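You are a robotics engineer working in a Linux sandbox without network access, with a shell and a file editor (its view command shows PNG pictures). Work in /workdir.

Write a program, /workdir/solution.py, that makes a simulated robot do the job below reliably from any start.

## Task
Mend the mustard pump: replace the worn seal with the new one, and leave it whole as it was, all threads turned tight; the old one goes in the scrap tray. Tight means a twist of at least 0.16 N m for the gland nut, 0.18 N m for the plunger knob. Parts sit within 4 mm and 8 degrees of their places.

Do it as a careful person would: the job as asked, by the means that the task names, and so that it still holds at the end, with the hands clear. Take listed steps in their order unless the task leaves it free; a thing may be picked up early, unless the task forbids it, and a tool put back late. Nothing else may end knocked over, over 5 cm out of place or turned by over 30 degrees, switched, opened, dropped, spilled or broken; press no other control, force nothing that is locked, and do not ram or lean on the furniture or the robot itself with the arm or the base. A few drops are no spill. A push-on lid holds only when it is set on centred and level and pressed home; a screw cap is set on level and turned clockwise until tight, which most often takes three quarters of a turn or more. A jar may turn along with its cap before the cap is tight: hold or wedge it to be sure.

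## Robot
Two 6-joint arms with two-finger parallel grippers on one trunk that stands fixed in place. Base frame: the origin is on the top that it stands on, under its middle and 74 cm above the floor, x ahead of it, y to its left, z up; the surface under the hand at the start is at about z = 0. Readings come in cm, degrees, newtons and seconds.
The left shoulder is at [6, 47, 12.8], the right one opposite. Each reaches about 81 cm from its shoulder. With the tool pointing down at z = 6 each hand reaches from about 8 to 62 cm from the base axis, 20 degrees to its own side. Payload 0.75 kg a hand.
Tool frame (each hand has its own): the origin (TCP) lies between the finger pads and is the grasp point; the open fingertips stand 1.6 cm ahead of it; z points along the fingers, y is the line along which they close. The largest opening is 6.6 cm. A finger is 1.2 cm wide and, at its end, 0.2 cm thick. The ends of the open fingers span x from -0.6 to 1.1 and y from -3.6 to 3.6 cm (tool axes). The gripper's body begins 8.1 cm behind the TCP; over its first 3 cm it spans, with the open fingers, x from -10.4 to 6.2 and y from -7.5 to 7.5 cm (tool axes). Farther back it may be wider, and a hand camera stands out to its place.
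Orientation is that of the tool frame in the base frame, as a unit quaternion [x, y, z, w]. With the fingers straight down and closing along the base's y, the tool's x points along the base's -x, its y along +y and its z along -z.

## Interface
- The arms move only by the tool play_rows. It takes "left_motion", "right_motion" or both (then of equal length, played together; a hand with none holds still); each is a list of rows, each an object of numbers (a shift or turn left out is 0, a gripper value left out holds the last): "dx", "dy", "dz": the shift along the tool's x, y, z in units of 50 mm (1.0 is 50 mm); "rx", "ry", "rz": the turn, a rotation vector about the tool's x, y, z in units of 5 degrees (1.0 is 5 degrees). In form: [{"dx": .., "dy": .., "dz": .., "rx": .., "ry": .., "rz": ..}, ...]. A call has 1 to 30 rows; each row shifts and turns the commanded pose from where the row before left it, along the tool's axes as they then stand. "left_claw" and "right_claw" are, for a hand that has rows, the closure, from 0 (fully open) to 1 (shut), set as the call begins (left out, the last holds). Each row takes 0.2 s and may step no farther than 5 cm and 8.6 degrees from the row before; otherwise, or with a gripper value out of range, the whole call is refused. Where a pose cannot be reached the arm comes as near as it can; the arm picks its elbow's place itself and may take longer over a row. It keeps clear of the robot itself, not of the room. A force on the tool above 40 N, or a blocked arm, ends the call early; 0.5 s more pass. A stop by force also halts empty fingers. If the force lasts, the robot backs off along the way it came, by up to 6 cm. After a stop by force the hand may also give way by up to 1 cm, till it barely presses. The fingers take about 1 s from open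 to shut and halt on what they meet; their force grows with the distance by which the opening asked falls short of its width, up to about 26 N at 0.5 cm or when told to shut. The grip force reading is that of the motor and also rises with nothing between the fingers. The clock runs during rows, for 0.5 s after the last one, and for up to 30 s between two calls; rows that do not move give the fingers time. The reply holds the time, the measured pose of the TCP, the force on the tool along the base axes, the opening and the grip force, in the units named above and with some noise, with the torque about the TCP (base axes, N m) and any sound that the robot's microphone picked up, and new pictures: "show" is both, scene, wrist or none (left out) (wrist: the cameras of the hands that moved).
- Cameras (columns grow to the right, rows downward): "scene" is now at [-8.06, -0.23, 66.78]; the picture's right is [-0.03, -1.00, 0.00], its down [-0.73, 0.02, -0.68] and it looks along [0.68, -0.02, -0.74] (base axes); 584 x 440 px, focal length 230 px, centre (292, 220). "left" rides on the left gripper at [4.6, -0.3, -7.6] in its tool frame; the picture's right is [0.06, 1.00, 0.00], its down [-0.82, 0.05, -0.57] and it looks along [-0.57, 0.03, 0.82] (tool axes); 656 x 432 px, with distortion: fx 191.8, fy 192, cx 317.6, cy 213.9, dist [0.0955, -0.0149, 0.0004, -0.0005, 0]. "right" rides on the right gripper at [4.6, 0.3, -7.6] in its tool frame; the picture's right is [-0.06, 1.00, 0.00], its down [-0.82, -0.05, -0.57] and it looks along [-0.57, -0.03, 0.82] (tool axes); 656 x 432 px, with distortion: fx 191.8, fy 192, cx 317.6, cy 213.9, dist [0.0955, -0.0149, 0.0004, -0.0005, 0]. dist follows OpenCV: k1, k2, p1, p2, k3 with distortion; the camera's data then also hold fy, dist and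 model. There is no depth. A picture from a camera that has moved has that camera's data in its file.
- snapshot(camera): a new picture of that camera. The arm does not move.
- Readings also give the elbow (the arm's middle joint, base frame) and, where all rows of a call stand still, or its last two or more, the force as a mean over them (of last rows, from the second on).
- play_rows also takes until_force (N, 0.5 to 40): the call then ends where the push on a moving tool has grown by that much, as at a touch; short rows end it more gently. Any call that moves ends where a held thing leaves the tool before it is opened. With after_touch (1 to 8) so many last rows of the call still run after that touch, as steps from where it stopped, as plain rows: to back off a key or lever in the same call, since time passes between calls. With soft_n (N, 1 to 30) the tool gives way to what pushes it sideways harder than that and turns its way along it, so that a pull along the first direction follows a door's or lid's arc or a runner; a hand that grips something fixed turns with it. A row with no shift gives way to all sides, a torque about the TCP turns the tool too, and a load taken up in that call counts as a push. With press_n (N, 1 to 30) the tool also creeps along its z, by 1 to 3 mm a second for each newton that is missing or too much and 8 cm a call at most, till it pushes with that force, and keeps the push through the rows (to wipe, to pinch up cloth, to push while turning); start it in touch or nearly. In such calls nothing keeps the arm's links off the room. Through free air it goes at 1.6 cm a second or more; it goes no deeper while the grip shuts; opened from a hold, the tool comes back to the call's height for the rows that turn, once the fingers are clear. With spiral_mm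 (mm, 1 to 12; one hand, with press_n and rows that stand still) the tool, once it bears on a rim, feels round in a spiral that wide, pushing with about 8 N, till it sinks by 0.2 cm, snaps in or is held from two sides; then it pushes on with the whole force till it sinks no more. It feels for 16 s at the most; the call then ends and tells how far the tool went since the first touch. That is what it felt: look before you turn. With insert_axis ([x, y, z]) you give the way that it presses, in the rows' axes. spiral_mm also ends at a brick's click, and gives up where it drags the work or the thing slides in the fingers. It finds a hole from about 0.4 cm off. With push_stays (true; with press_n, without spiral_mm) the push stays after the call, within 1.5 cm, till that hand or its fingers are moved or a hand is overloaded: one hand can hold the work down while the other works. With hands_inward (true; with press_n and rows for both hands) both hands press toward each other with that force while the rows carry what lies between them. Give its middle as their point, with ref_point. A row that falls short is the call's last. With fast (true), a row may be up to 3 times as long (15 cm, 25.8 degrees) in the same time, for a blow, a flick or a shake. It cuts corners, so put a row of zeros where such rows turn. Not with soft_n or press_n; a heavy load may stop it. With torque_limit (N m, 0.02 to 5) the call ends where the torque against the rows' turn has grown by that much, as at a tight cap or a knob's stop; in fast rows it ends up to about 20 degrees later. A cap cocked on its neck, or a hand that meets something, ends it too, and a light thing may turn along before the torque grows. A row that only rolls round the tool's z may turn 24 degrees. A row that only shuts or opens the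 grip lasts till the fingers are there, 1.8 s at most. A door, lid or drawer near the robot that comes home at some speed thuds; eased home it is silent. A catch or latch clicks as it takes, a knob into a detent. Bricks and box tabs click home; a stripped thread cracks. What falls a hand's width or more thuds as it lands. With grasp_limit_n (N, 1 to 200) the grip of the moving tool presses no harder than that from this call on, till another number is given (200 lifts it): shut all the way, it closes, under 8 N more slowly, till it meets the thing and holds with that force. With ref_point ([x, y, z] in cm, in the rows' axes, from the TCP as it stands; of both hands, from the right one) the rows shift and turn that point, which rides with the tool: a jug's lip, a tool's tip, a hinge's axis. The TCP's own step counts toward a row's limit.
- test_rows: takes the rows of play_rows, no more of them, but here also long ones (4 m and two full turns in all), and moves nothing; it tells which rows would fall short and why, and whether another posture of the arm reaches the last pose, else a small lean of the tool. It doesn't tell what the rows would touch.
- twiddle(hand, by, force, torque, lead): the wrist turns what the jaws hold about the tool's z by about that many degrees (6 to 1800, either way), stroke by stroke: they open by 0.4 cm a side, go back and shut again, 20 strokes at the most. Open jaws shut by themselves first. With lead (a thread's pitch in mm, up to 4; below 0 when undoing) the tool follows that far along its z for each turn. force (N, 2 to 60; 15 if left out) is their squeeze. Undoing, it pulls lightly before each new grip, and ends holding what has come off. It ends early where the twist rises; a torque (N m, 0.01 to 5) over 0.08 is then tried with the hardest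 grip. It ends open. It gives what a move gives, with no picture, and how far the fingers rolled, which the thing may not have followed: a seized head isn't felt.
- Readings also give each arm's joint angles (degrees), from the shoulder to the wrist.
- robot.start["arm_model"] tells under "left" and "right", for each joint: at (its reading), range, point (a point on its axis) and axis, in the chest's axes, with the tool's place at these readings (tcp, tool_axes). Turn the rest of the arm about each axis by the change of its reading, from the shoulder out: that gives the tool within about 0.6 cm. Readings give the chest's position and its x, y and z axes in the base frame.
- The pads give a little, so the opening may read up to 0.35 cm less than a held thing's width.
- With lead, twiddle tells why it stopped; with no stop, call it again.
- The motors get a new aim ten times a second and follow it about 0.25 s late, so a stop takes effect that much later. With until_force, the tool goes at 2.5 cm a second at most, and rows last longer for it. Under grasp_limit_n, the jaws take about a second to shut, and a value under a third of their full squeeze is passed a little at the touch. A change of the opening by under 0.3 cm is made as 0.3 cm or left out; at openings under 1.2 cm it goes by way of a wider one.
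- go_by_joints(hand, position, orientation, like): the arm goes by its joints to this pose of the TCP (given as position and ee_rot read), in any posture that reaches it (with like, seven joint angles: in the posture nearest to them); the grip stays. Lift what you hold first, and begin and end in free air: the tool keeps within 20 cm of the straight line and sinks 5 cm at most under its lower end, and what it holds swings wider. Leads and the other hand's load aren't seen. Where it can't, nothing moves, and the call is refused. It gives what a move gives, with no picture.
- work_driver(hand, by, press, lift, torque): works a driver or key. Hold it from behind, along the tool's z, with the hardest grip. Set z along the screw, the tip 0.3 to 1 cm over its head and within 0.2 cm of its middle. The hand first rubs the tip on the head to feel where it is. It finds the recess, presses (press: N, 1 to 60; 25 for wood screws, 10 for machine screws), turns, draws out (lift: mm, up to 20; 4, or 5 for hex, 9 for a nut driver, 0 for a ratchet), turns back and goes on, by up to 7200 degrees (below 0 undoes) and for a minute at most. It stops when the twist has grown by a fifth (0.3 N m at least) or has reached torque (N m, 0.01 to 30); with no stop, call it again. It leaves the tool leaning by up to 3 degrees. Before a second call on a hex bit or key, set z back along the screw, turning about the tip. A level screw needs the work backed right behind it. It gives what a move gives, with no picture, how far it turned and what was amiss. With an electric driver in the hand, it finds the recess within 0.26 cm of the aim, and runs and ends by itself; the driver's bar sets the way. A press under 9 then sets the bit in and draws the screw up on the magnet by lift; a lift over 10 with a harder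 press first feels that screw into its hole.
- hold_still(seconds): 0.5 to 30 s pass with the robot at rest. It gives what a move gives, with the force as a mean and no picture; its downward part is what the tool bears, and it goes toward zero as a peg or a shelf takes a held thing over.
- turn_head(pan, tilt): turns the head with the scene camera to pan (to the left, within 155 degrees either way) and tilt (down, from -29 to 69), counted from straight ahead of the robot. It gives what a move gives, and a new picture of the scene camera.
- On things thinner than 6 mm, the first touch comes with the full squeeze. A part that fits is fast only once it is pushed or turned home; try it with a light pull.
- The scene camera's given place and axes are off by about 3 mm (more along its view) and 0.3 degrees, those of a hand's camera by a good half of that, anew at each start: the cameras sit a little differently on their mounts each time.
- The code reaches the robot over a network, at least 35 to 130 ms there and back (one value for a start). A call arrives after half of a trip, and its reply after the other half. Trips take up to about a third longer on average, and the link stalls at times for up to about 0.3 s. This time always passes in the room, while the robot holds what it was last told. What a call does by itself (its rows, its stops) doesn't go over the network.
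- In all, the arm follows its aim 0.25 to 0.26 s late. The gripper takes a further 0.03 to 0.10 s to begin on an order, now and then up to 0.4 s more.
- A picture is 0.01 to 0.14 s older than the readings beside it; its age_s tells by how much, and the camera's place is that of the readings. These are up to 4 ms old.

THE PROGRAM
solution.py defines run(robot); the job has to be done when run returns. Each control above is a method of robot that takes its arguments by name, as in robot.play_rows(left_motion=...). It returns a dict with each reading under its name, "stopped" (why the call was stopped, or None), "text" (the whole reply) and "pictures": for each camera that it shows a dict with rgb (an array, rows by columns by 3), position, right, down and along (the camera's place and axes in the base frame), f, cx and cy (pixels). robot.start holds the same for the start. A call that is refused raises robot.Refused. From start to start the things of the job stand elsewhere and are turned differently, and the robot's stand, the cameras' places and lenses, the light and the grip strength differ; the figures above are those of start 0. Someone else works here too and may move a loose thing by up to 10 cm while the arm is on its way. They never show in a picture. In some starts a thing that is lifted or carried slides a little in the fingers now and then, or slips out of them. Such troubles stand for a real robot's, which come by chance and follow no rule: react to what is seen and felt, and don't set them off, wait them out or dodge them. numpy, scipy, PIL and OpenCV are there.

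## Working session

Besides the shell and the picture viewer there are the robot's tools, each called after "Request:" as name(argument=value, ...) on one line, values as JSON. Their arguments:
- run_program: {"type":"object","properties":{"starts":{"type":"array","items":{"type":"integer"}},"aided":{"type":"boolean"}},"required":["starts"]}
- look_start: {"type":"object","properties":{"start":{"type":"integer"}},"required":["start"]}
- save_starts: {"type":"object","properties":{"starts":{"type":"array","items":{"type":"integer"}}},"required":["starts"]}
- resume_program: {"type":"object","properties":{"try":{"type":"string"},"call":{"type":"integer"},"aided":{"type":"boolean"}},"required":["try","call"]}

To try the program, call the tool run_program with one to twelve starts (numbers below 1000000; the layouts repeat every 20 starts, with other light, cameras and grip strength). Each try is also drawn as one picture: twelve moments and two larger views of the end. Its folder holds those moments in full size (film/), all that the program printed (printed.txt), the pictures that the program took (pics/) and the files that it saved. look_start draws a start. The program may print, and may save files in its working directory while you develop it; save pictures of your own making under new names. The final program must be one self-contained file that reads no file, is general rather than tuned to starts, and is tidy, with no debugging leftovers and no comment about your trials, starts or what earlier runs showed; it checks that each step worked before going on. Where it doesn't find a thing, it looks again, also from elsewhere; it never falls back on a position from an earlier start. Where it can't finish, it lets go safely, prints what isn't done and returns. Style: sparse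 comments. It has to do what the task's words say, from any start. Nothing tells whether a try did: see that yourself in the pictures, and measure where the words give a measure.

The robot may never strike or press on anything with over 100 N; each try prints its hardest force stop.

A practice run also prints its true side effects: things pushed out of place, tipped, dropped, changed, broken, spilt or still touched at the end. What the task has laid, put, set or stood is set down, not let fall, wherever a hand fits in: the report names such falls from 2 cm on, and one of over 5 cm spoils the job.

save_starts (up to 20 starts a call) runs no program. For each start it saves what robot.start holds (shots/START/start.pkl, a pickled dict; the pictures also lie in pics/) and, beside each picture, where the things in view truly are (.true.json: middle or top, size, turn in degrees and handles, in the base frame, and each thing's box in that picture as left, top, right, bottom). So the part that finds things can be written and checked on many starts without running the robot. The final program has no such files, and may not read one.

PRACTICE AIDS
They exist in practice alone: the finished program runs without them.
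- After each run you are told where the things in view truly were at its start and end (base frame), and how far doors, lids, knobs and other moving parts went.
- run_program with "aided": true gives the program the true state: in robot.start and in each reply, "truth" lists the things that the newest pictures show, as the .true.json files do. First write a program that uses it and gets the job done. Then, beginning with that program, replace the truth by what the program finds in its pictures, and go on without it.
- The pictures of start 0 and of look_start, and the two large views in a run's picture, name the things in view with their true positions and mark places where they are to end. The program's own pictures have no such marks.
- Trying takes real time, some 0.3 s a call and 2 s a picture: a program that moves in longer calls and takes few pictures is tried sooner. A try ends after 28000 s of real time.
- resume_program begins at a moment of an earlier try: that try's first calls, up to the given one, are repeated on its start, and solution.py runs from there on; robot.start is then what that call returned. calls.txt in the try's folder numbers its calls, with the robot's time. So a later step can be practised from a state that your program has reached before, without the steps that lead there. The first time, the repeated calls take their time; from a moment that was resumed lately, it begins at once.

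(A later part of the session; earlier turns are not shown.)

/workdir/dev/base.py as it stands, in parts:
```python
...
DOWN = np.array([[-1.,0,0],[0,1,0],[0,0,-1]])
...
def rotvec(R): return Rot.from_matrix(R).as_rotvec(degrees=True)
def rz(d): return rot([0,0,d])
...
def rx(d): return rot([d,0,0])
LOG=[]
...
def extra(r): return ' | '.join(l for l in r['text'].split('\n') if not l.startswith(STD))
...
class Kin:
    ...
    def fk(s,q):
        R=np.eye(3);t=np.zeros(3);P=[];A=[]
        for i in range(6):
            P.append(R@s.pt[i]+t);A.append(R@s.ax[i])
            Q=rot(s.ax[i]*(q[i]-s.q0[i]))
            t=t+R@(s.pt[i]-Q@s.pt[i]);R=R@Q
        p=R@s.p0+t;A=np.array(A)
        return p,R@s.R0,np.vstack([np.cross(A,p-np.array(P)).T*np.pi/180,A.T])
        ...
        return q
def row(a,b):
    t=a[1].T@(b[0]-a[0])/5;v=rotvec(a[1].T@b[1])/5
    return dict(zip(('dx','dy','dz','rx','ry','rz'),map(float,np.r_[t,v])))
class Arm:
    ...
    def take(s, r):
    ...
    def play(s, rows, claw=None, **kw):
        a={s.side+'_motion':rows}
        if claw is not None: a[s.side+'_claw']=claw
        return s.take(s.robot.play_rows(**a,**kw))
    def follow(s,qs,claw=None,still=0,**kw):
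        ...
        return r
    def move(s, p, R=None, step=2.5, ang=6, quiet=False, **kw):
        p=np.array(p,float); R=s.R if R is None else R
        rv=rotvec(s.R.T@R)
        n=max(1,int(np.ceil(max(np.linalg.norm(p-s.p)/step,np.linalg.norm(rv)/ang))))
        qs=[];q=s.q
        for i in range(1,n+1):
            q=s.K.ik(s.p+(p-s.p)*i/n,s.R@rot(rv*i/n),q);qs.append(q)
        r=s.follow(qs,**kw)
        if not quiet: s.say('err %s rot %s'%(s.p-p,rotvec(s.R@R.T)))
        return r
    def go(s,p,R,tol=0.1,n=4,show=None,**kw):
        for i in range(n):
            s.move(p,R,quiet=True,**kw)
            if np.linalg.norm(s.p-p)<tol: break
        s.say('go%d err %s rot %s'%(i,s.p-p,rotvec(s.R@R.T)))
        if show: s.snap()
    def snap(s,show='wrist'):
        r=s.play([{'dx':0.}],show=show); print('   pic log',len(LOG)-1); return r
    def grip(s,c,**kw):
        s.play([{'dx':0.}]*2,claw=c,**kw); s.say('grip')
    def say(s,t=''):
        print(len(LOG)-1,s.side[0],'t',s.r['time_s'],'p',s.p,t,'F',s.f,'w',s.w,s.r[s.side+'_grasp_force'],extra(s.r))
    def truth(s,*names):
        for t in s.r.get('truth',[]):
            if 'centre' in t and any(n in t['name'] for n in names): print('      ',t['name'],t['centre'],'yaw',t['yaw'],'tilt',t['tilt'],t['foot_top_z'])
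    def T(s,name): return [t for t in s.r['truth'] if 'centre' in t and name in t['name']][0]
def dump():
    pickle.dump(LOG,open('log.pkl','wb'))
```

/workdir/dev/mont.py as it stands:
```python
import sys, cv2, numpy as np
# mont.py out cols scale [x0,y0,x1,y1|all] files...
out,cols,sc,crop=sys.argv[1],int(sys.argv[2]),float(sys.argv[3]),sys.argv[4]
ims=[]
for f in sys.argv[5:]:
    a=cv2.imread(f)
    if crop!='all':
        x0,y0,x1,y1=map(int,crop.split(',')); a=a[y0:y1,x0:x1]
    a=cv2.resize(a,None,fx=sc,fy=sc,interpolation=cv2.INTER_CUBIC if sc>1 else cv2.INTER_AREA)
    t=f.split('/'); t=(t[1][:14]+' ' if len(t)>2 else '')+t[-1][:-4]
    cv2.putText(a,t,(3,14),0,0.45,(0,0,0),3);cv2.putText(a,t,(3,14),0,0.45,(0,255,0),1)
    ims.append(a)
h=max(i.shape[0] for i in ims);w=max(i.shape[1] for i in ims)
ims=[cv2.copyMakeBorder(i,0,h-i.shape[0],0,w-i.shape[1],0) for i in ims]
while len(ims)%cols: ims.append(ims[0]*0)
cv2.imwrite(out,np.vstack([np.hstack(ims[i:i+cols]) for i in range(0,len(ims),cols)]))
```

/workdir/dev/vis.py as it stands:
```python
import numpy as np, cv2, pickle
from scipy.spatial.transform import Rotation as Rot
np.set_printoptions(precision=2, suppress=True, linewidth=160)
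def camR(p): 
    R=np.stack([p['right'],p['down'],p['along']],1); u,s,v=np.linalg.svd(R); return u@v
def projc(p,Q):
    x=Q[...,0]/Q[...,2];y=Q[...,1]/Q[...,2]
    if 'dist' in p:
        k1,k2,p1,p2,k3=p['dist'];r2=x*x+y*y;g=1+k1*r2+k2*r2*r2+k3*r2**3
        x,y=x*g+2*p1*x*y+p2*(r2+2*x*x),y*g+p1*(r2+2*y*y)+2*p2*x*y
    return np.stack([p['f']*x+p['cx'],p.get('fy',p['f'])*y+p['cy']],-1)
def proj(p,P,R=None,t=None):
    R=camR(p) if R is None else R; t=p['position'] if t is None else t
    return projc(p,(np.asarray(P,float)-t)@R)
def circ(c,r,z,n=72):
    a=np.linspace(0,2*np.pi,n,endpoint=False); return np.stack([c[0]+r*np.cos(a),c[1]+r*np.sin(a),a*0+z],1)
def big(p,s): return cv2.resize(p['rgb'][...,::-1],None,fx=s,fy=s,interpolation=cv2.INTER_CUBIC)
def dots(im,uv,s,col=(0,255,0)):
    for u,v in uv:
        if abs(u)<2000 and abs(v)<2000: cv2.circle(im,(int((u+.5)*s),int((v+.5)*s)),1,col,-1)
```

```bash
cd /workdir; cat > /tmp/o.py <<'EOF'
import pickle,glob,numpy as np,sys
np.set_printoptions(precision=2, suppress=True, linewidth=150)
for f in sorted(glob.glob(f'runs/{sys.argv[1]}*/id.pkl')):
    D=pickle.load(open(f,'rb'))
    for side in ('right','left'):
        d=[x for x in D if x[0]==side]
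        print(f,side,'rms mm by iter',[np.round(np.sqrt(np.mean([x[6]**2 for x in d if x[7]==i],0))*10,1).tolist() for i in range(4)])
        for lo,hi in ((1,99),(0.4,1),(0.15,0.4)):
            o=[]
            for j in range(6):
                v=np.array([(x[4][j]-x[3][j])*np.sign(x[3][j]-x[1][j]) for x in d if lo<abs(x[3][j]-x[1][j])<hi])
                o.append('%5.2f±%.2f(%2d)'%(v.mean(),v.std(),len(v)) if len(v) else ' '*14)
            print('   overshoot',lo,' '.join(o))
EOF
python3 /tmp/o.py 008
```

```text
runs/008_start0/id.pkl right rms mm by iter [[1.5, 1.2, 2.2], [0.9, 0.8, 2.4], [0.8, 0.9, 2.1], [0.6, 0.7, 1.4]]
   overshoot 1  0.15±0.12(12) -0.10±0.40(11) -0.17±0.51(18)                -0.16±0.33(15)  0.08±0.18(12)
   overshoot 0.4  0.10±0.08( 3) -0.05±0.33(12) -0.10±0.33( 7) -0.17±0.00( 1)  0.10±0.30(14)  0.11±0.23( 5)
   overshoot 0.15 -0.02±0.09(14) -0.10±0.23(19) -0.04±0.24(26)  0.03±0.13(22) -0.02±0.33(18)  0.07±0.19(22)
runs/008_start0/id.pkl left rms mm by iter [[0.9, 1.1, 2.9], [0.6, 0.7, 2.1], [0.5, 0.6, 1.2], [0.5, 0.7, 1.3]]
   overshoot 1  0.05±0.10( 7) -0.09±0.46(15) -0.07±0.53(17)                -0.08±0.32(16)  0.16±0.11( 7)
   overshoot 0.4  0.03±0.17( 5) -0.17±0.20( 7)  0.01±0.38(11) -0.00±0.16( 2) -0.05±0.32( 9)  0.10±0.24( 8)
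   overshoot 0.15 -0.02±0.11(11) -0.06±0.21(26) -0.06±0.21(23)  0.01±0.16(28)  0.14±0.26(21)  0.05±0.17(12)
runs/008_start11/id.pkl right rms mm by iter [[1.2, 1.2, 2.9], [0.7, 0.7, 2.3], [0.5, 0.6, 2.3], [0.5, 0.7, 1.4]]
   overshoot 1  0.12±0.16(12) -0.11±0.43(11) -0.44±0.51(18)                -0.36±0.25(16)  0.06±0.25(11)
   overshoot 0.4  0.04±0.06( 4) -0.11±0.27(13) -0.02±0.33(18) -0.25±0.00( 1)  0.06±0.32(14)  0.20±0.09( 5)
   overshoot 0.15 -0.06±0.12( 9) -0.10±0.19(16) -0.06±0.31(20)  0.02±0.17(26)  0.06±0.27(18)  0.01±0.21(24)
runs/008_start11/id.pkl left rms mm by iter [[1.3, 0.6, 2.3], [0.8, 0.9, 1.6], [0.5, 0.9, 1.8], [0.6, 0.6, 1.2]]
   overshoot 1  0.05±0.07( 7) -0.01±0.30(13) -0.07±0.44(17)                -0.01±0.31(16)  0.07±0.19( 7)
   overshoot 0.4  0.11±0.20( 4) -0.15±0.18( 6) -0.08±0.34(10) -0.09±0.05( 2)  0.15±0.44( 6)  0.18±0.18( 9)
   overshoot 0.15 -0.04±0.10( 8) -0.18±0.19(34) -0.08±0.25(18) -0.05±0.11( 9)  0.04±0.21(19)  0.06±0.18(18)
runs/008_start8/id.pkl right rms mm by iter [[1.2, 1.3, 2.6], [0.9, 0.7, 2.4], [0.5, 1.0, 1.5], [0.6, 0.9, 0.9]]
   overshoot 1  0.07±0.10(12)  0.13±0.39(11) -0.24±0.28(15)                 0.05±0.19(15)  0.04±0.18(11)
   overshoot 0.4  0.06±0.20( 4) -0.20±0.32(14) -0.05±0.33(15)                 0.01±0.34( 4)  0.23±0.24( 4)
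   overshoot 0.15 -0.12±0.08( 7) -0.12±0.14(16) -0.04±0.23(19)  0.01±0.13(21)  0.10±0.22(26)  0.03±0.22(27)
runs/008_start8/id.pkl left rms mm by iter [[1.4, 1.1, 2.7], [1.1, 0.9, 1.7], [0.7, 0.8, 1.1], [0.5, 0.8, 1.1]]
   overshoot 1  0.09±0.17( 7)  0.03±0.29(12) -0.21±0.48(17)                 0.03±0.34(16)  0.17±0.15( 7)
   overshoot 0.4 -0.01±0.16( 6) -0.31±0.21(11) -0.12±0.39(10) -0.02±0.00( 1)  0.04±0.21( 8)  0.08±0.05( 4)
   overshoot 0.15 -0.08±0.14(12) -0.08±0.19(20) -0.03±0.24(21)  0.08±0.05( 6)  0.06±0.24(19) -0.02±0.20(18)
```

```bash
cd /workdir; cat >> dev/base.py <<'EOF'
_F=open('dbg.txt','w',buffering=1)
def print(*a): _F.write(' '.join(str(x) for x in a)+'\n')
EOF
cat > dev/e6.py <<'EOF'
def side_look(B,c,zs):
    Rs=np.array([[0,0,1.],[-1,0,0],[0,-1,0]]).T
    Rs=np.stack([[0,0,1.],np.cross([0,-1.,0],[0,0,1.]),[0,-1.,0]],1)
    B.take(LOG[-1])
    B.move([c[0],c[1]+22,24],rx(-45)@DOWN@rz(90),quiet=True)
    for y,z in zs:
        B.move([c[0],c[1]+y,z],rx(-75)@DOWN@rz(90),show='wrist');print('side',B.r['left_joint angles'])
    B.move([c[0],c[1]+22,24],rx(-45)@DOWN@rz(90),quiet=True)
    B.move([c[0],c[1]+30,26],rx(-20)@DOWN@rz(90),quiet=True)
def undo(A,name,n,z0,deg=300):
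    for i in range(n):
        A.grip(1,grasp_limit_n=20)
        A.play([dict(rz=-4.)]*(deg//20),soft_n=2);A.lag*=0
        A.say('turn');A.truth(name,'pump')
        if i==n-1: break
        A.grip(0.15)
        t=A.T(name)
        A.move(np.array(t['centre'])+[0,0,z0],DOWN@rz(-60),ang=20,quiet=True) if 0 else A.play([dict(rz=4.)]*(deg//20))
        A.go(np.array(t['centre'])+[0,0,z0],DOWN@rz(90),n=2)
def park(A,xy,z):
    A.move([A.p[0]-1,A.p[1]-6,A.p[2]],DOWN,quiet=True)
    A.move([*xy,20],DOWN,quiet=True)
    A.go([*xy,z+1],DOWN,n=1,show=1)
    A.go([*xy,z],DOWN,n=2)
    A.grip(0.);A.snap()
    A.move([*xy,8],DOWN,show='wrist');A.truth('')
    A.move([*xy,25],DOWN,quiet=True)
def run(robot):
    A=Arm(robot,'right');B=Arm(robot,'left')
    c=np.array([29.5,-3,0])
    side_look(B,c,[(9,18),(8,12)]);A.take(LOG[-1])
    A.move(c+[0,-8,26],DOWN)
    A.move(c+[0,0,25],DOWN@rz(90))
    A.go(c+[0,0,21.1],DOWN@rz(90),n=3)
    undo(A,'knob',10,.7)
    A.move(A.p+[0,0,2.5],step=.5,show='wrist');A.truth('knob','pump')
    park(A,(14,-16),1.8)
    side_look(B,c,[(6,18),(4,16)]);A.take(LOG[-1])
    c=np.array(A.T('spring')['centre'])*[1,1,0]
    A.move(c+[0,-8,25],DOWN)
    A.go(c+[0,0,24],DOWN,show=1)
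    A.go(c+[0,0,19.0],DOWN,show=1)
    A.grip(1,grasp_limit_n=10);A.snap()
    A.move(A.p+[0,0,6.2],DOWN,step=.5,show='wrist');A.truth('spring','pump')
    park(A,(20,-20),3.7)
    side_look(B,c,[(6,18),(4,16)]);A.take(LOG[-1])
    c=np.array(A.T('gland')['centre'])*[1,1,0]
    A.move(c+[0,-8,25],DOWN)
    A.go(c+[0,0,24],DOWN@rz(90),show=1)
    A.go(c+[0,0,14.6],DOWN@rz(90),show=1)
    undo(A,'gland',4,1.2)
    A.snap()
    dump()
EOF
cat dev/base.py dev/e6.py > solution.py
```

```text
(no output)
```

Request:
run_program(starts=[0], aided=true)

```text
start 0: the program crashed; ended at 150 s after 80 calls; force stops 0; side effects: none; picture: runs/009_start0/film.png
truly, at the start (base frame, cm): new seal middle [36.1, -32.2, 0.5], turned -52.0 degrees; return spring middle [29.5, -3.0, 17.3], turned -90.0 degrees; gland nut middle [29.5, -3.0, 13.4], turned -90.0 degrees; plunger knob middle [29.5, -3.0, 20.4], turned -90.0 degrees; scrap tray top [26.5, 25.0, 0.4], turned -90.0 degrees; mustard pump middle [27.3, -3.0, 10.4], turned -90.0 degrees; peg board middle [26.5, -27.0, 0.8], turned -90.0 degrees; leaflet middle [60.4, -23.6, 13.3], turned -98.0 degrees; scrap tray middle [26.5, 25.0, 1.3], turned -90.0 degrees
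truly, at the end (base frame, cm): 
Traceback (most recent call last):
  File "solution.py", line 144, in run
    c=np.array(A.T('spring')['centre'])*[1,1,0]
               ~~~^^^^^^^^^^
  File "solution.py", line 101, in T
    def T(s,name): return [t for t in s.r['truth'] if 'centre' in t and name in t['name']][0]
                          ~~~~~~~~~~~~~~~~~~~~~~~~~~~~~~~~~~~~~~~~~~~~~~~~~~~~~~~~~~~~~~~~^^^
IndexError: list index out of range
```

```bash
cd /workdir; grep -v "pic log\|grip\|leaflet\|tray\|peg" runs/009_start0/dbg.txt | tail -72 | cut -c1-170; ls runs/009_start0/pics/*.png | xargs -n1 basename | tr '\n' ' '
```

```text
4 l t 5.9 p [29.54  6.04 17.58] err [ 0.04  0.04 -0.42] rot [ 0.84  0.14 -0.26] F [-5.3  4.7  1.5] w 6.6 0.0 
side [42.6, 5.7, 0.0, 123.6, 105.6, 47.6, -129.1]
5 l t 7.1 p [29.71  4.95 11.57] err [ 0.21 -0.05 -0.43] rot [0.31 0.61 0.14] F [ 2.2 -0.5  4.4] w 6.6 0.1 
side [43.9, 15.7, 0.0, 124.9, 116.6, 51.1, -143.4]
9 r t 12.5 p [ 29.57 -11.04  25.67] err [ 0.07 -0.04 -0.33] rot [-0.39 -0.17  0.1 ] F [0.4 2.5 5.4] w 6.6 0.1 
10 r t 16.3 p [29.47 -2.97 24.52] err [-0.03  0.03 -0.48] rot [-0.58  0.08  0.22] F [-10.7 -20.2 -11. ] w 6.6 0.0 
13 r t 18.9 p [29.61 -2.97 20.92] go2 err [ 0.11  0.03 -0.18] rot [-0.03  0.08  0.03] F [ 8.7 16.4  3.4] w 6.6 0.0 
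15 r t 24.6 p [29.58 -2.99 21.05] turn F [ 9.3 16.6  3.4] w 4.1 17.7 
       plunger knob [29.5, -3.0, 20.5] yaw -150.0 tilt 0 [19.4, 21.5]
       mustard pump [27.3, -3.0, 10.4] yaw -90.0 tilt 0 [0.0, 20.8]
19 r t 31.2 p [29.43 -3.05 21.55] go1 err [-0.07 -0.05  0.35] rot [ 0.27 -0.15 -0.21] F [ -8.1 -15.9  -8.6] w 5.6 0.0 
21 r t 36.3 p [29.46 -3.03 21.58] turn F [-5.1 -9.3 -0.4] w 4.1 17.5 
       plunger knob [29.5, -3.0, 20.6] yaw 148.0 tilt 0 [19.5, 21.6]
       mustard pump [27.3, -3.0, 10.4] yaw -90.0 tilt 0 [0.0, 20.8]
25 r t 43.1 p [29.55 -3.05 21.27] go1 err [ 0.05 -0.05 -0.03] rot [-0.15  0.05 -0.63] F [ -6.2 -12.6  -7.8] w 5.6 0.0 
27 r t 48.2 p [29.5  -3.03 21.33] turn F [ -8.9 -15.3  -4.9] w 4.1 17.8 
       plunger knob [29.5, -3.0, 20.7] yaw 88.0 tilt 0 [19.6, 21.7]
       mustard pump [27.2, -3.0, 10.4] yaw -90.0 tilt 0 [0.0, 20.8]
30 r t 54.2 p [29.57 -3.03 21.37] go0 err [ 0.07 -0.03 -0.03] rot [-0.07  0.03 -0.23] F [-0.1  1.4  1.1] w 5.6 0.0 
32 r t 59.1 p [29.58 -2.96 21.4 ] turn F [-0.8 -2.4 -0.5] w 4.1 18.1 
       plunger knob [29.5, -3.0, 20.8] yaw 26.0 tilt 0 [19.7, 21.9]
       mustard pump [27.2, -3.0, 10.4] yaw -90.0 tilt 0 [0.0, 20.8]
36 r t 65.7 p [29.59 -2.97 21.61] go1 err [0.09 0.03 0.11] rot [ 0.14 -0.24 -0.69] F [ -6.2 -10.4  -6.1] w 5.6 0.1 
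38 r t 70.8 p [29.72 -2.92 21.79] turn F [-2.8 -5.3 -0.1] w 4.08 17.0 
       plunger knob [29.5, -3.0, 20.9] yaw -37.0 tilt 0 [19.8, 22.0]
       mustard pump [27.2, -3.0, 10.4] yaw -90.0 tilt 0 [0.0, 20.8]
42 r t 77.5 p [29.59 -3.   21.33] go1 err [ 0.09 -0.   -0.27] rot [-0.13  0.28 -0.18] F [3.1 6.9 2.6] w 5.58 0.0 
44 r t 82.7 p [29.22 -3.12 21.36] turn F [-3.4 -3.   0.4] w 4.08 17.3 
       plunger knob [29.2, -3.1, 21.0] yaw -98.0 tilt 0 [19.9, 22.1]
       mustard pump [27.0, -3.2, 10.4] yaw -87.0 tilt 0 [0.0, 20.8]
48 r t 89.4 p [29.18 -3.17 21.66] go1 err [-0.02 -0.07 -0.04] rot [-0.04 -0.12 -0.4 ] F [10.9 19.3  4.2] w 5.58 0.1 
50 r t 94.7 p [28.87 -3.13 21.76] turn F [-0.1  2.2  0.1] w 4.05 17.0 
       plunger knob [29.0, -3.1, 21.1] yaw -160.0 tilt 0 [20.1, 22.2]
       mustard pump [26.7, -3.3, 10.4] yaw -84.0 tilt 0 [0.0, 20.8]
54 r t 101.1 p [28.97 -3.03 22.11] go1 err [-0.03 -0.03  0.31] rot [ 0.33 -0.1  -0.34] F [ -9.2 -17.8  -8.4] w 5.55 0.0 
56 r t 106.3 p [29.03 -3.01 22.08] turn F [2.1 5.2 6.3] w 4.03 17.0 
       plunger knob [29.0, -3.0, 21.2] yaw 138.0 tilt 1 [20.0, 22.3]
       mustard pump [26.7, -3.3, 10.4] yaw -84.0 tilt 0 [0.0, 20.8]
59 r t 111.9 p [29.07 -2.99 21.84] go0 err [0.07 0.01 0.04] rot [ 0.18 -0.   -0.35] F [1.4 3.7 4.9] w 5.62 0.0 
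61 r t 117.1 p [29.05 -2.95 21.82] turn F [ 7.3 11.4 11.9] w 4.03 17.4 
       plunger knob [29.0, -3.0, 21.1] yaw 78.0 tilt 0 [20.1, 22.2]
       mustard pump [26.7, -3.3, 10.4] yaw -84.0 tilt 0 [0.0, 20.8]
65 r t 123.8 p [28.81 -3.25 21.46] go1 err [-0.09 -0.15 -0.34] rot [-0.38  0.61 -0.36] F [11.9 20.5  7.4] w 5.62 0.0 
67 r t 129.0 p [28.74 -3.19 21.66] turn F [-1.1 -0.6  0. ] w 4.0 18.0 
       plunger knob [28.9, -3.1, 21.3] yaw 14.0 tilt 1 [20.2, 22.4]
       mustard pump [26.7, -3.3, 10.4] yaw -84.0 tilt 0 [0.0, 20.8]
68 r t 130.6 p [28.61 -3.4  24.4 ] err [-0.13 -0.2   0.24] rot [-0.01  0.04  0.25] F [ -9.7 -17.7 -10.8] w 4.0 18.1 
       plunger knob [28.8, -3.3, 24.1] yaw 15.0 tilt 1 [23.0, 25.2]
       mustard pump [26.7, -3.3, 10.4] yaw -84.0 tilt 0 [0.0, 20.8]
71 r t 134.2 p [28.21 -4.65 24.68] go0 err [14.21 11.35 21.88] rot [  -0.41   -0.12 -122.45] F [11.3 20.2  8.8] w 4.0 17.8 right hand out of reach, approached as far as t
74 r t 136.7 p [27.93 -4.59 24.55] go1 err [13.93 11.41 22.75] rot [   0.09   -0.32 -122.15] F [10.  19.4  8.9] w 4.0 17.9 right hand out of reach, approached as far as t
77 r t 140.2 p [28.05 -4.42 23.89] err [14.05 11.58 15.89] rot [   0.26   -0.24 -122.16] F [10.7 20.   7.8] w 6.6 0.1 right hand out of reach, approached as far as the ar
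81 l t 144.8 p [29.48  2.73 17.09] err [-0.02 -0.27 -0.91] rot [ 0.98  0.6  -0.22] F [-5.6  5.5  1.6] w 6.6 0.1 
side [46.7, 9.9, 0.0, 118.8, 108.2, 44.3, -128.9]
82 l t 145.6 p [29.56  0.71 15.09] err [ 0.06 -0.29 -0.91] rot [ 0.71  0.74 -0.14] F [-4.1  6.2  2.2] w 6.6 0.1 
side [48.8, 14.7, 0.0, 116.5, 113.0, 43.9, -133.3]
000_left.png 000_right.png 000_scene.png 002_left.png 004_left.png 086_right.png 090_right.png 095_right.png 096_right.png 099_left.png 101_left.png 
```

```bash
cd /workdir; P=runs/009_start0/pics; python3 dev/mont.py /tmp/a.png 4 2 200,0,440,330 $P/{002,004,099,101}_left.png
```

```text
(no output)
```

View /tmp/a.png

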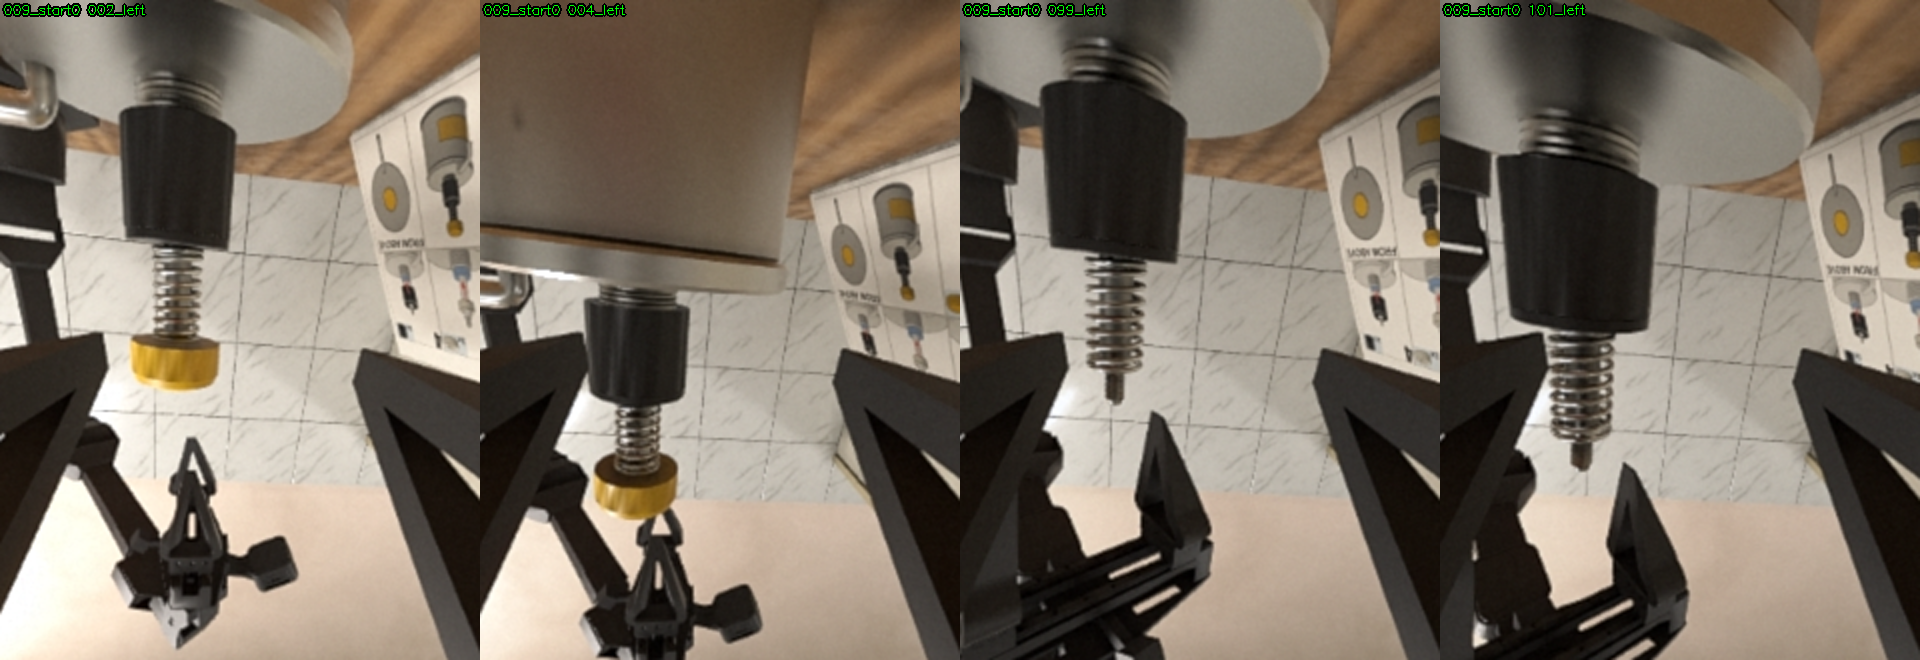

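```bash
cd /workdir; python3 - <<'EOF'
s=open('dev/base.py').read()
s=s.replace('''def row(a,b):''','''    def ik5(s,p,z,roll,q):
        q=np.array(q,float);q[5]=roll
        for i in range(40):
            pp,RR,J=s.fk(q);e=np.r_[p-pp,RR[:,:2].T@np.degrees(np.cross(RR[:,2],z))]
            if np.abs(e).max()<2e-3:break
            J=np.vstack([J[:3],RR[:,:2].T@J[3:]])[:,:5]
            d=np.linalg.solve(J.T@J+1e-4*np.eye(5),J.T@e);q[:5]+=d*min(1,15/np.abs(d).max())
        return q
def row(a,b):''')
a=s.index('    def move(s, p');b=s.index('    def go(s')
s=s[:a]+'''    def move(s, p, R=None, step=2.5, ang=6, quiet=False, roll=None, **kw):
        p=np.array(p,float); R=s.R if R is None else R
        z0,z1=s.R[:,2],R[:,2]
        tilt=np.degrees(np.arccos(np.clip(z0@z1,-1,1)))
        def path(n,roll):
            qs=[];q=s.q
            for t in np.arange(1,n+1)/n:
                z=z0+(z1-z0)*t
                q=s.K.ik5(s.p+(p-s.p)*t,z/np.linalg.norm(z),s.q[5]+(roll-s.q[5])*t,q);qs.append(q)
            return qs
        n=max(1,int(np.ceil(max(np.linalg.norm(p-s.p)/step,tilt/ang))))
        if roll is None:
            q=path(n,s.q[5])[-1];_,R1,J=s.K.fk(q)
            roll=(q[5]+rotvec(R@R1.T)@J[3:,5]+180)%360-180
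        R1=s.K.fk(path(n,roll)[-1])[1]
        n=max(n,int(np.ceil((abs(roll-s.q[5])+abs(path(n,roll)[-1][0]-s.q[0])+tilt)/7)))
        r=s.follow(path(n,roll),**kw)
        if not quiet: s.say('err %s rot %s'%(s.p-p,rotvec(s.R@R1.T)))
        return r
'''+s[b:]
s=s.replace("def T(s,name): return [t for t in s.r['truth']","def T(s,name): return [t for r in LOG[::-1] for t in r.get('truth',[])")
open('dev/base.py','w').write(s)
s=open('dev/e6.py').read()
a=s.index("    side_look(B,c,[(9,18)");b=s.index("    park(A,(14,-16)")
s=s[:a]+s[b:]
s=s.replace("rx(-45)@DOWN@rz(90)","rx(-45)@DOWN@rz(-90)").replace("rx(-75)@DOWN@rz(90)","rx(-75)@DOWN@rz(-90)").replace("rx(-20)@DOWN@rz(90)","rx(-20)@DOWN@rz(-90)").replace("[(6,18),(4,16)]","[(5,19),(4,14)]")
open('dev/e6.py','w').write(s)
EOF
cat dev/base.py dev/e6.py > solution.py; grep -n "130.6" runs/009_start0/calls.txt
```

```text
65:65 130.6 s play_rows
```

Request:
resume_program(try="009_start0", call=65, aided=true)

```text
start 0: the program ran to its end; ended at 276 s after 75 calls; force stops 10, the hardest at 60 N; side effects: mustard pump tipped; mustard pump was pushed out of place; picture: runs/010_start0/film.png
truly, at the start (base frame, cm): new seal middle [36.1, -32.2, 0.5], turned -52.0 degrees; return spring middle [29.5, -3.0, 17.3], turned -90.0 degrees; gland nut middle [29.5, -3.0, 13.4], turned -90.0 degrees; plunger knob middle [29.5, -3.0, 20.4], turned -90.0 degrees; scrap tray top [26.5, 25.0, 0.4], turned -90.0 degrees; mustard pump middle [27.3, -3.0, 10.4], turned -90.0 degrees; peg board middle [26.5, -27.0, 0.8], turned -90.0 degrees; leaflet middle [60.4, -23.6, 13.3], turned -98.0 degrees; scrap tray middle [26.5, 25.0, 1.3], turned -90.0 degrees
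truly, at the end (base frame, cm):
```

```bash
cd /workdir; D=$(ls -d runs/* | tail -1); echo $D; grep -v "pic log\|grip\|leaflet\|tray\|peg" $D/dbg.txt | tail -72 | cut -c1-170; ls $D/pics/*.png | xargs -n1 basename | tr '\n' ' '
```

```text
runs/010_start0
5 r t 142.8 p [ 14.09 -16.08   2.51] go0 err [ 0.09 -0.08 -0.29] rot [-1.04  0.31 -0.22] F [-0.4  1.7  3.9] w 0.0 12.7 
8 r t 145.3 p [ 14.02 -16.03   1.64] go1 err [ 0.02 -0.03 -0.16] rot [0.21 0.2  0.09] F [ 2.7 10.3 -3.2] w 0.0 12.9 
11 r t 149.9 p [ 13.97 -16.05   7.69] err [-0.03 -0.05 -0.31] rot [-0.18 -0.21  0.06] F [ 0.5  0.  -7.4] w 6.6 0.1 
       new seal [36.1, -32.2, 0.5] yaw -52.0 tilt 0 [0.0, 1.0]
       return spring [28.9, -3.0, 17.3] yaw -84.0 tilt 0 [15.3, 19.3]
       gland nut [28.9, -3.0, 13.4] yaw -84.0 tilt 0 [11.5, 15.3]
       plunger knob [15.6, -22.4, 1.1] yaw -146.0 tilt 180 [0.0, 2.1]
       mustard pump [26.7, -3.3, 10.4] yaw -84.0 tilt 0 [0.0, 20.8]
15 l t 162.3 p [29.45  1.77 18.46] err [-0.05 -0.23 -0.54] rot [ 0.78 -0.07 -0.36] F [-5.1  5.4  2.6] w 6.6 0.0 
side [47.8, 9.4, 0.0, 116.4, 106.7, 42.8, 53.7]
16 l t 163.4 p [29.67  0.77 13.68] err [ 0.17 -0.23 -0.32] rot [ 0.37  0.49 -0.22] F [ 0.7 -0.8  3.9] w 6.6 0.2 
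side [48.6, 16.8, 0.0, 117.2, 115.7, 45.5, 42.7]
20 r t 171.2 p [ 28.65 -11.04  23.72] err [-0.25 -0.04 -1.28] rot [-1.41  0.94  0.02] F [ -6.6 -11.2  -6.7] w 6.6 0.0 
24 r t 174.9 p [28.94 -2.98 23.72] go3 err [ 0.04  0.02 -0.28] rot [-0.41 -0.08 -0.07] F [11.5 22.6  8.9] w 6.6 0.0 
29 r t 179.3 p [28.9  -2.89 18.69] go3 err [-0.    0.11 -0.31] rot [-0.11 -0.1   0.24] F [ 9.6 17.9  4.1] w 6.6 0.0 
33 r t 187.6 p [29.01 -2.98 24.55] err [ 0.03 -0.04 -0.36] rot [-0.37  0.17  0.04] F [-10.3 -19.1 -11.5] w 2.12 7.7 
       return spring [28.9, -3.0, 23.2] yaw -83.0 tilt 0 [21.2, 25.2]
       mustard pump [26.7, -3.3, 10.4] yaw -84.0 tilt 0 [0.0, 20.8]
36 r t 193.2 p [ 19.52 -19.67   9.17] go0 err [-0.48  0.33  4.47] rot [ 1.3  -0.59 -0.16] F [-0.7 -2.2 -1.5] w 2.05 8.2 stopped in row 7 (right hand): the force on the to
39 r t 196.2 p [ 19.51 -19.61   9.11] go1 err [-0.49  0.39  5.41] rot [ 2.23 -0.87 -0.59] F [0.6 1.6 2. ] w 2.02 10.4 stopped in row 3 (right hand): the force on the tool
42 r t 199.7 p [ 18.87 -19.49   9.24] err [-1.13  0.51  1.24] rot [ 1.72 -0.21  2.94] F [-3.3 -4.6  5.5] w 6.42 0.1 stopped in row 1 (right hand): the force on the tool p
46 l t 207.4 p [28.86  1.92 18.28] err [-0.04 -0.08 -0.72] rot [ 0.49  0.19 -0.29] F [-5.3  6.8  0.8] w 6.6 0.1 
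side [48.3, 8.9, 0.0, 117.8, 108.4, 42.8, 52.3]
47 l t 208.4 p [28.82  0.87 13.26] err [-0.08 -0.13 -0.74] rot [ 0.65  0.4  -0.13] F [-0.1 -1.3  4.6] w 6.6 0.2 
side [49.6, 16.4, 0.0, 118.8, 117.6, 45.1, 40.8]
51 r t 215.9 p [ 22.11 -28.99  25.07] err [-0.29 -0.19  0.07] rot [ 0.53 -0.15 -0.18] F [5.2 6.4 4.1] w 6.17 0.1 
55 r t 222.1 p [ 22.43 -20.69  23.87] go3 err [ 0.03  0.11 -0.13] rot [-0.08  0.17 -0.02] F [-4.1 -6.3 -2.9] w 6.17 0.0 
58 r t 225.1 p [ 22.38 -20.86  14.67] go1 err [-0.02 -0.06  0.07] rot [ 0.1  -0.09  0.09] F [-0.6  0.4 -6.1] w 6.17 0.0 
61 r t 232.1 p [ 22.42 -20.8   14.94] turn F [ 1.8  4.5 -3.7] w 0.0 20.7 
65 r t 240.7 p [ 22.33 -20.61   9.55] go1 err [-0.07  0.19  2.35] rot [ 1.27 -0.4   1.28] F [-1.7 -2.4  0.5] w 5.62 0.3 stopped in row 1 (right hand): the force on the to
67 r t 247.0 p [ 22.31 -20.48   9.74] turn F [-0.9 -1.4  1.8] w 0.0 20.3 
71 r t 254.7 p [ 22.48 -20.38   9.63] go1 err [0.08 0.42 2.43] rot [ 2.12 -1.6  -1.98] F [-2.2 -2.5  3.2] w 5.58 0.0 stopped in row 1 (right hand): the force on the tool 
73 r t 260.6 p [ 22.55 -20.43   9.64] turn F [-2.5 -2.7 -1.5] w 0.0 20.4 
77 r t 268.3 p [ 22.52 -20.31   9.66] go1 err [0.12 0.49 2.46] rot [ 2.5  -1.74 -2.15] F [-1.4 -1.9  2.4] w 5.6 0.1 stopped in row 2 (right hand): the force on the tool p
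79 r t 274.7 p [ 22.62 -20.32   9.67] turn F [ 0.  -0.6 -0.7] w 0.0 0.1 
087_right.png 093_right.png 098_right.png 099_right.png 103_left.png 104_left.png 113_right.png 119_right.png 121_right.png 122_right.png 127_right.png 132_right.png 133_right.png 136_left.png 137_left.png 147_right.png 150_right.png 175_right.png 
```

```bash
cd /workdir; P=runs/010_start0/pics; python3 dev/mont.py /tmp/a.png 4 0.75 all $P/{087,093,099}_right.png $P/103_left.png $P/{113,119,121,122,127}_right.png $P/104_left.png $P/136_left.png $P/137_left.png; python3 -c "
import pickle
L=pickle.load(open('runs/010_start0/log.pkl','rb'))
for r in L[1:8]+L[33:38]: print(r['time_s'],r['right_position'],r['right_grip_width'],r['right_grasp_force'],r['right_joint angles'],r['stopped'],[l for l in r['text'].split('\n') if 'sound' in l])
"
```

```text
130.6 [28.61, -3.38, 24.4] 4.0 17.9 [62.5, 31.1, 0.0, 41.5, 0.3, 107.6, -147.4] None []
137.9 [27.88, -8.93, 24.26] 0.0 12.7 [60.1, 16.6, 0.0, 64.9, 0.0, 98.6, 43.1] stopped in row 29 (right hand): the held thing left the tool; the commanded pose is now the measured one []
138.7 [27.87, -8.97, 24.18] 0.0 13.3 [60.1, 16.6, 0.0, 65.1, 0.0, 98.6, 49.4] None []
140.8 [13.94, -15.9, 19.74] 0.0 12.8 [75.7, -6.6, 0.0, 103.5, 0.0, 83.5, 75.3] None []
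142.8 [14.09, -16.07, 2.51] 0.0 12.7 [75.3, 6.8, 0.0, 123.5, 0.1, 50.8, 75.4] None []
143.6 [14.09, -16.07, 2.46] 0.0 12.5 [75.3, 6.9, 0.0, 123.5, 0.1, 50.7, 75.4] None []
144.5 [14.0, -16.16, 1.58] 0.0 13.1 [75.6, 7.7, 0.0, 124.5, -0.3, 48.6, 75.6] None []
187.6 [29.01, -2.98, 24.55] 2.12 7.7 [62.4, 33.5, 0.0, 37.0, 0.0, 109.9, 62.3] None []
189.3 [27.59, -8.54, 24.73] 2.08 9.3 [60.5, 16.3, 0.0, 64.6, 0.4, 98.2, 59.7] None []
191.2 [20.25, -20.18, 20.29] 2.05 9.1 [62.0, -10.8, 0.0, 106.8, 0.0, 83.2, 62.4] None []
193.2 [19.52, -19.66, 9.16] 2.05 8.2 [63.6, -4.7, 0.0, 122.6, 0.1, 60.7, 63.7] stopped in row 7 (right hand): the force on the tool passed its limit at 58 N (the readings are from after the stop); the commanded pose is now the measured one []
194.0 [19.52, -19.66, 9.16] 2.05 8.5 [63.6, -4.7, 0.0, 122.6, 0.1, 60.7, 63.7] None []
```

View /tmp/a.png

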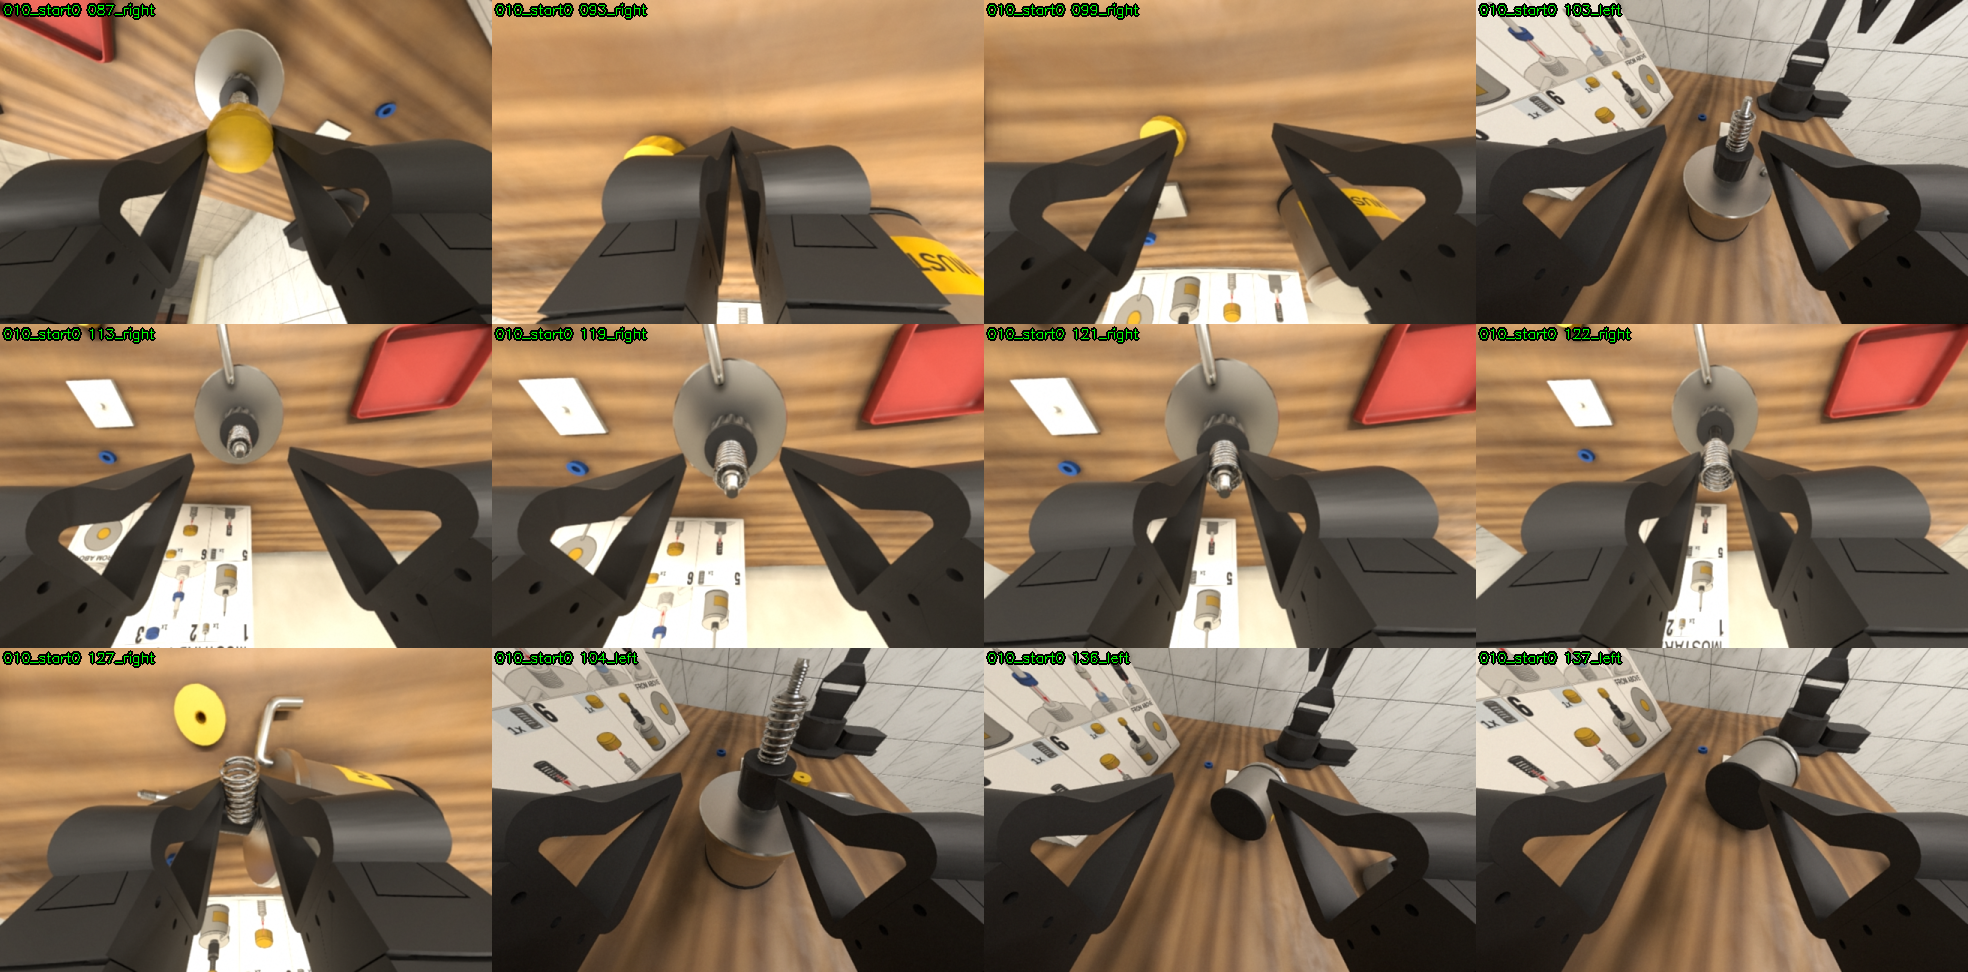

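```bash
cd /workdir; cat > dev/e7.py <<'EOF'
def run(robot):
    A=Arm(robot,'right')
    p0=A.p.copy();r0=A.q[5]
    def rel():
        t=A.T('knob');print('   rel',A.R.T@(np.array(t['centre'])-A.p),t['tilt'],t['yaw'],A.w,A.r['right_grasp_force'],A.r['time_s'],extra(A.r))
    rel()
    for i in range(1,9):
        A.move(p0+np.array([-1,-6,0])*i/8,DOWN,roll=r0+(60-r0)*i/8,quiet=True);rel()
    for i in range(1,9):
        A.move(p0+np.array([-1,-6,0])+np.array([-10,-6,-4])*i/8,DOWN,quiet=True);rel()
    for i in range(3):
        A.move(A.p,DOWN,roll=-100,quiet=True);rel()
        A.move(A.p,DOWN,roll=100,quiet=True);rel()
    A.snap()
EOF
cat dev/base.py dev/e7.py > solution.py
```

```text
(no output)
```

Request:
resume_program(try="009_start0", call=65, aided=true)

```text
start 0: the program ran to its end; ended at 188 s after 23 calls; force stops 0; side effects: none; picture: runs/011_start0/film.png
truly, at the start (base frame, cm): new seal middle [36.1, -32.2, 0.5], turned -52.0 degrees; return spring middle [29.5, -3.0, 17.3], turned -90.0 degrees; gland nut middle [29.5, -3.0, 13.4], turned -90.0 degrees; plunger knob middle [29.5, -3.0, 20.4], turned -90.0 degrees; scrap tray top [26.5, 25.0, 0.4], turned -90.0 degrees; mustard pump middle [27.3, -3.0, 10.4], turned -90.0 degrees; peg board middle [26.5, -27.0, 0.8], turned -90.0 degrees; leaflet middle [60.4, -23.6, 13.3], turned -98.0 degrees; scrap tray middle [26.5, 25.0, 1.3], turned -90.0 degrees
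truly, at the end (base frame, cm): new seal middle [36.1, -32.2, 0.5], turned -52.0 degrees; return spring middle [28.9, -3.0, 17.3], turned -84.0 degrees; gland nut middle [28.9, -3.0, 13.4], turned -84.0 degrees; plunger knob middle [21.0, -21.8, 1.1], turned 108.0 degrees; scrap tray top [26.5, 25.0, 0.4], turned -90.0 degrees; mustard pump middle [26.7, -3.3, 10.4], turned -84.0 degrees; peg board middle [26.5, -27.0, 0.8], turned -90.0 degrees; scrap tray middle [26.5, 25.0, 1.3], turned -90.0 degrees
```

```bash
cd /workdir; D=$(ls -d runs/* | tail -1); echo $D; cat $D/dbg.txt
```

```text
runs/011_start0
   rel [0.2  0.03 0.3 ] 1 15.0 4.0 17.9 130.6 
   rel [0.26 0.04 0.34] 1 -12.0 4.0 17.5 132.0 
   rel [0.3  0.07 0.35] 2 -38.0 4.0 18.1 133.5 
   rel [0.33 0.08 0.31] 2 -64.0 4.0 17.5 134.9 
   rel [0.32 0.08 0.26] 2 -90.0 4.0 17.9 136.3 
   rel [0.41 0.08 0.32] 2 -117.0 4.0 17.9 137.7 
   rel [0.39 0.05 0.33] 2 -143.0 4.0 18.0 139.1 
   rel [11.79 -8.92 23.19] 180 108.0 0.0 11.8 141.2 stopped in row 4 (right hand): the held thing left the tool; the commanded pose is now the measured one
   rel [  6.78 -12.58  23.17] 180 108.0 0.0 12.9 142.6 
   rel [  5.24 -11.7   22.75] 180 108.0 0.0 13.4 143.4 
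   rel [  4.14 -11.1   22.17] 180 108.0 0.0 12.9 144.2 
   rel [  2.89 -10.28  21.72] 180 108.0 0.0 12.5 144.9 
   rel [ 1.63 -9.48 21.26] 180 108.0 0.0 13.1 145.7 
   rel [ 0.52 -8.72 20.73] 180 108.0 0.0 13.0 146.5 
   rel [-0.83 -7.88 20.4 ] 180 108.0 0.0 12.8 147.3 
   rel [-2.08 -7.16 19.86] 180 108.0 0.0 12.7 148.0 
   rel [-3.35 -6.46 19.48] 180 108.0 0.0 12.7 148.8 
   rel [ 4.68  5.62 19.64] 180 108.0 0.0 13.2 154.4 
   rel [-6.21 -3.78 19.83] 180 108.0 0.0 13.2 160.9 
   rel [ 4.7   5.67 19.87] 180 108.0 0.0 12.9 167.3 
   rel [-6.47 -3.53 19.96] 180 108.0 0.0 12.8 173.7 
   rel [ 4.63  5.68 20.  ] 180 108.0 0.0 12.9 180.2 
   rel [-6.6  -3.55 19.94] 180 108.0 0.0 12.9 186.7 
   pic log 23
```

```bash
cd /workdir; cat > /tmp/o.py <<'EOF'
import sys; sys.path.insert(0,'/workdir/dev')
from vis import *
def tool(r,side='right'):
    p=r['pictures'][side];R=Rot.from_quat(r[side+'_ee_rot']).as_matrix();t=np.array(r[side+'_position'])
    return R.T@camR(p),R.T@(p['position']-t)
L=pickle.load(open('runs/003_start0/log.pkl','rb'));L2=pickle.load(open('runs/010_start0/log.pkl','rb'))
out=[]
for r in (L[62],L[64],L2[0],L2[6]):
    p=r['pictures']['right'];Rc,tc=tool(r);print(tc,Rc.T.ravel())
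    s=4;im=big(p,s);w=r['right_grip_width']/2
    for sg in (-1,1):
        for x in (-0.6,0,0.6): dots(im,proj(p,[[x,sg*w,z] for z in np.arange(-3,1.61,.2)],Rc,tc),s,(0,255,0) if x else (0,0,255))
    for z in (-0.3,1.4): dots(im,proj(p,circ((0,0),2.1,z),Rc,tc),s,(255,0,0))
    out.append(im[40*s:260*s,200*s:440*s])
cv2.imwrite('/tmp/a.png',np.vstack([np.hstack(out[:2]),np.hstack(out[2:])]))
EOF
python3 /tmp/o.py
```

```text
[ 4.62  0.2  -7.59] [-0.06  1.   -0.   -0.82 -0.05 -0.57 -0.57 -0.03  0.82]
[ 4.62  0.21 -7.6 ] [-0.06  1.    0.   -0.82 -0.05 -0.57 -0.57 -0.04  0.82]
[ 4.61  0.36 -7.59] [-0.06  1.   -0.   -0.82 -0.05 -0.58 -0.57 -0.03  0.82]
[ 4.63  0.18 -7.57] [-0.06  1.   -0.   -0.82 -0.05 -0.58 -0.57 -0.03  0.82]
```

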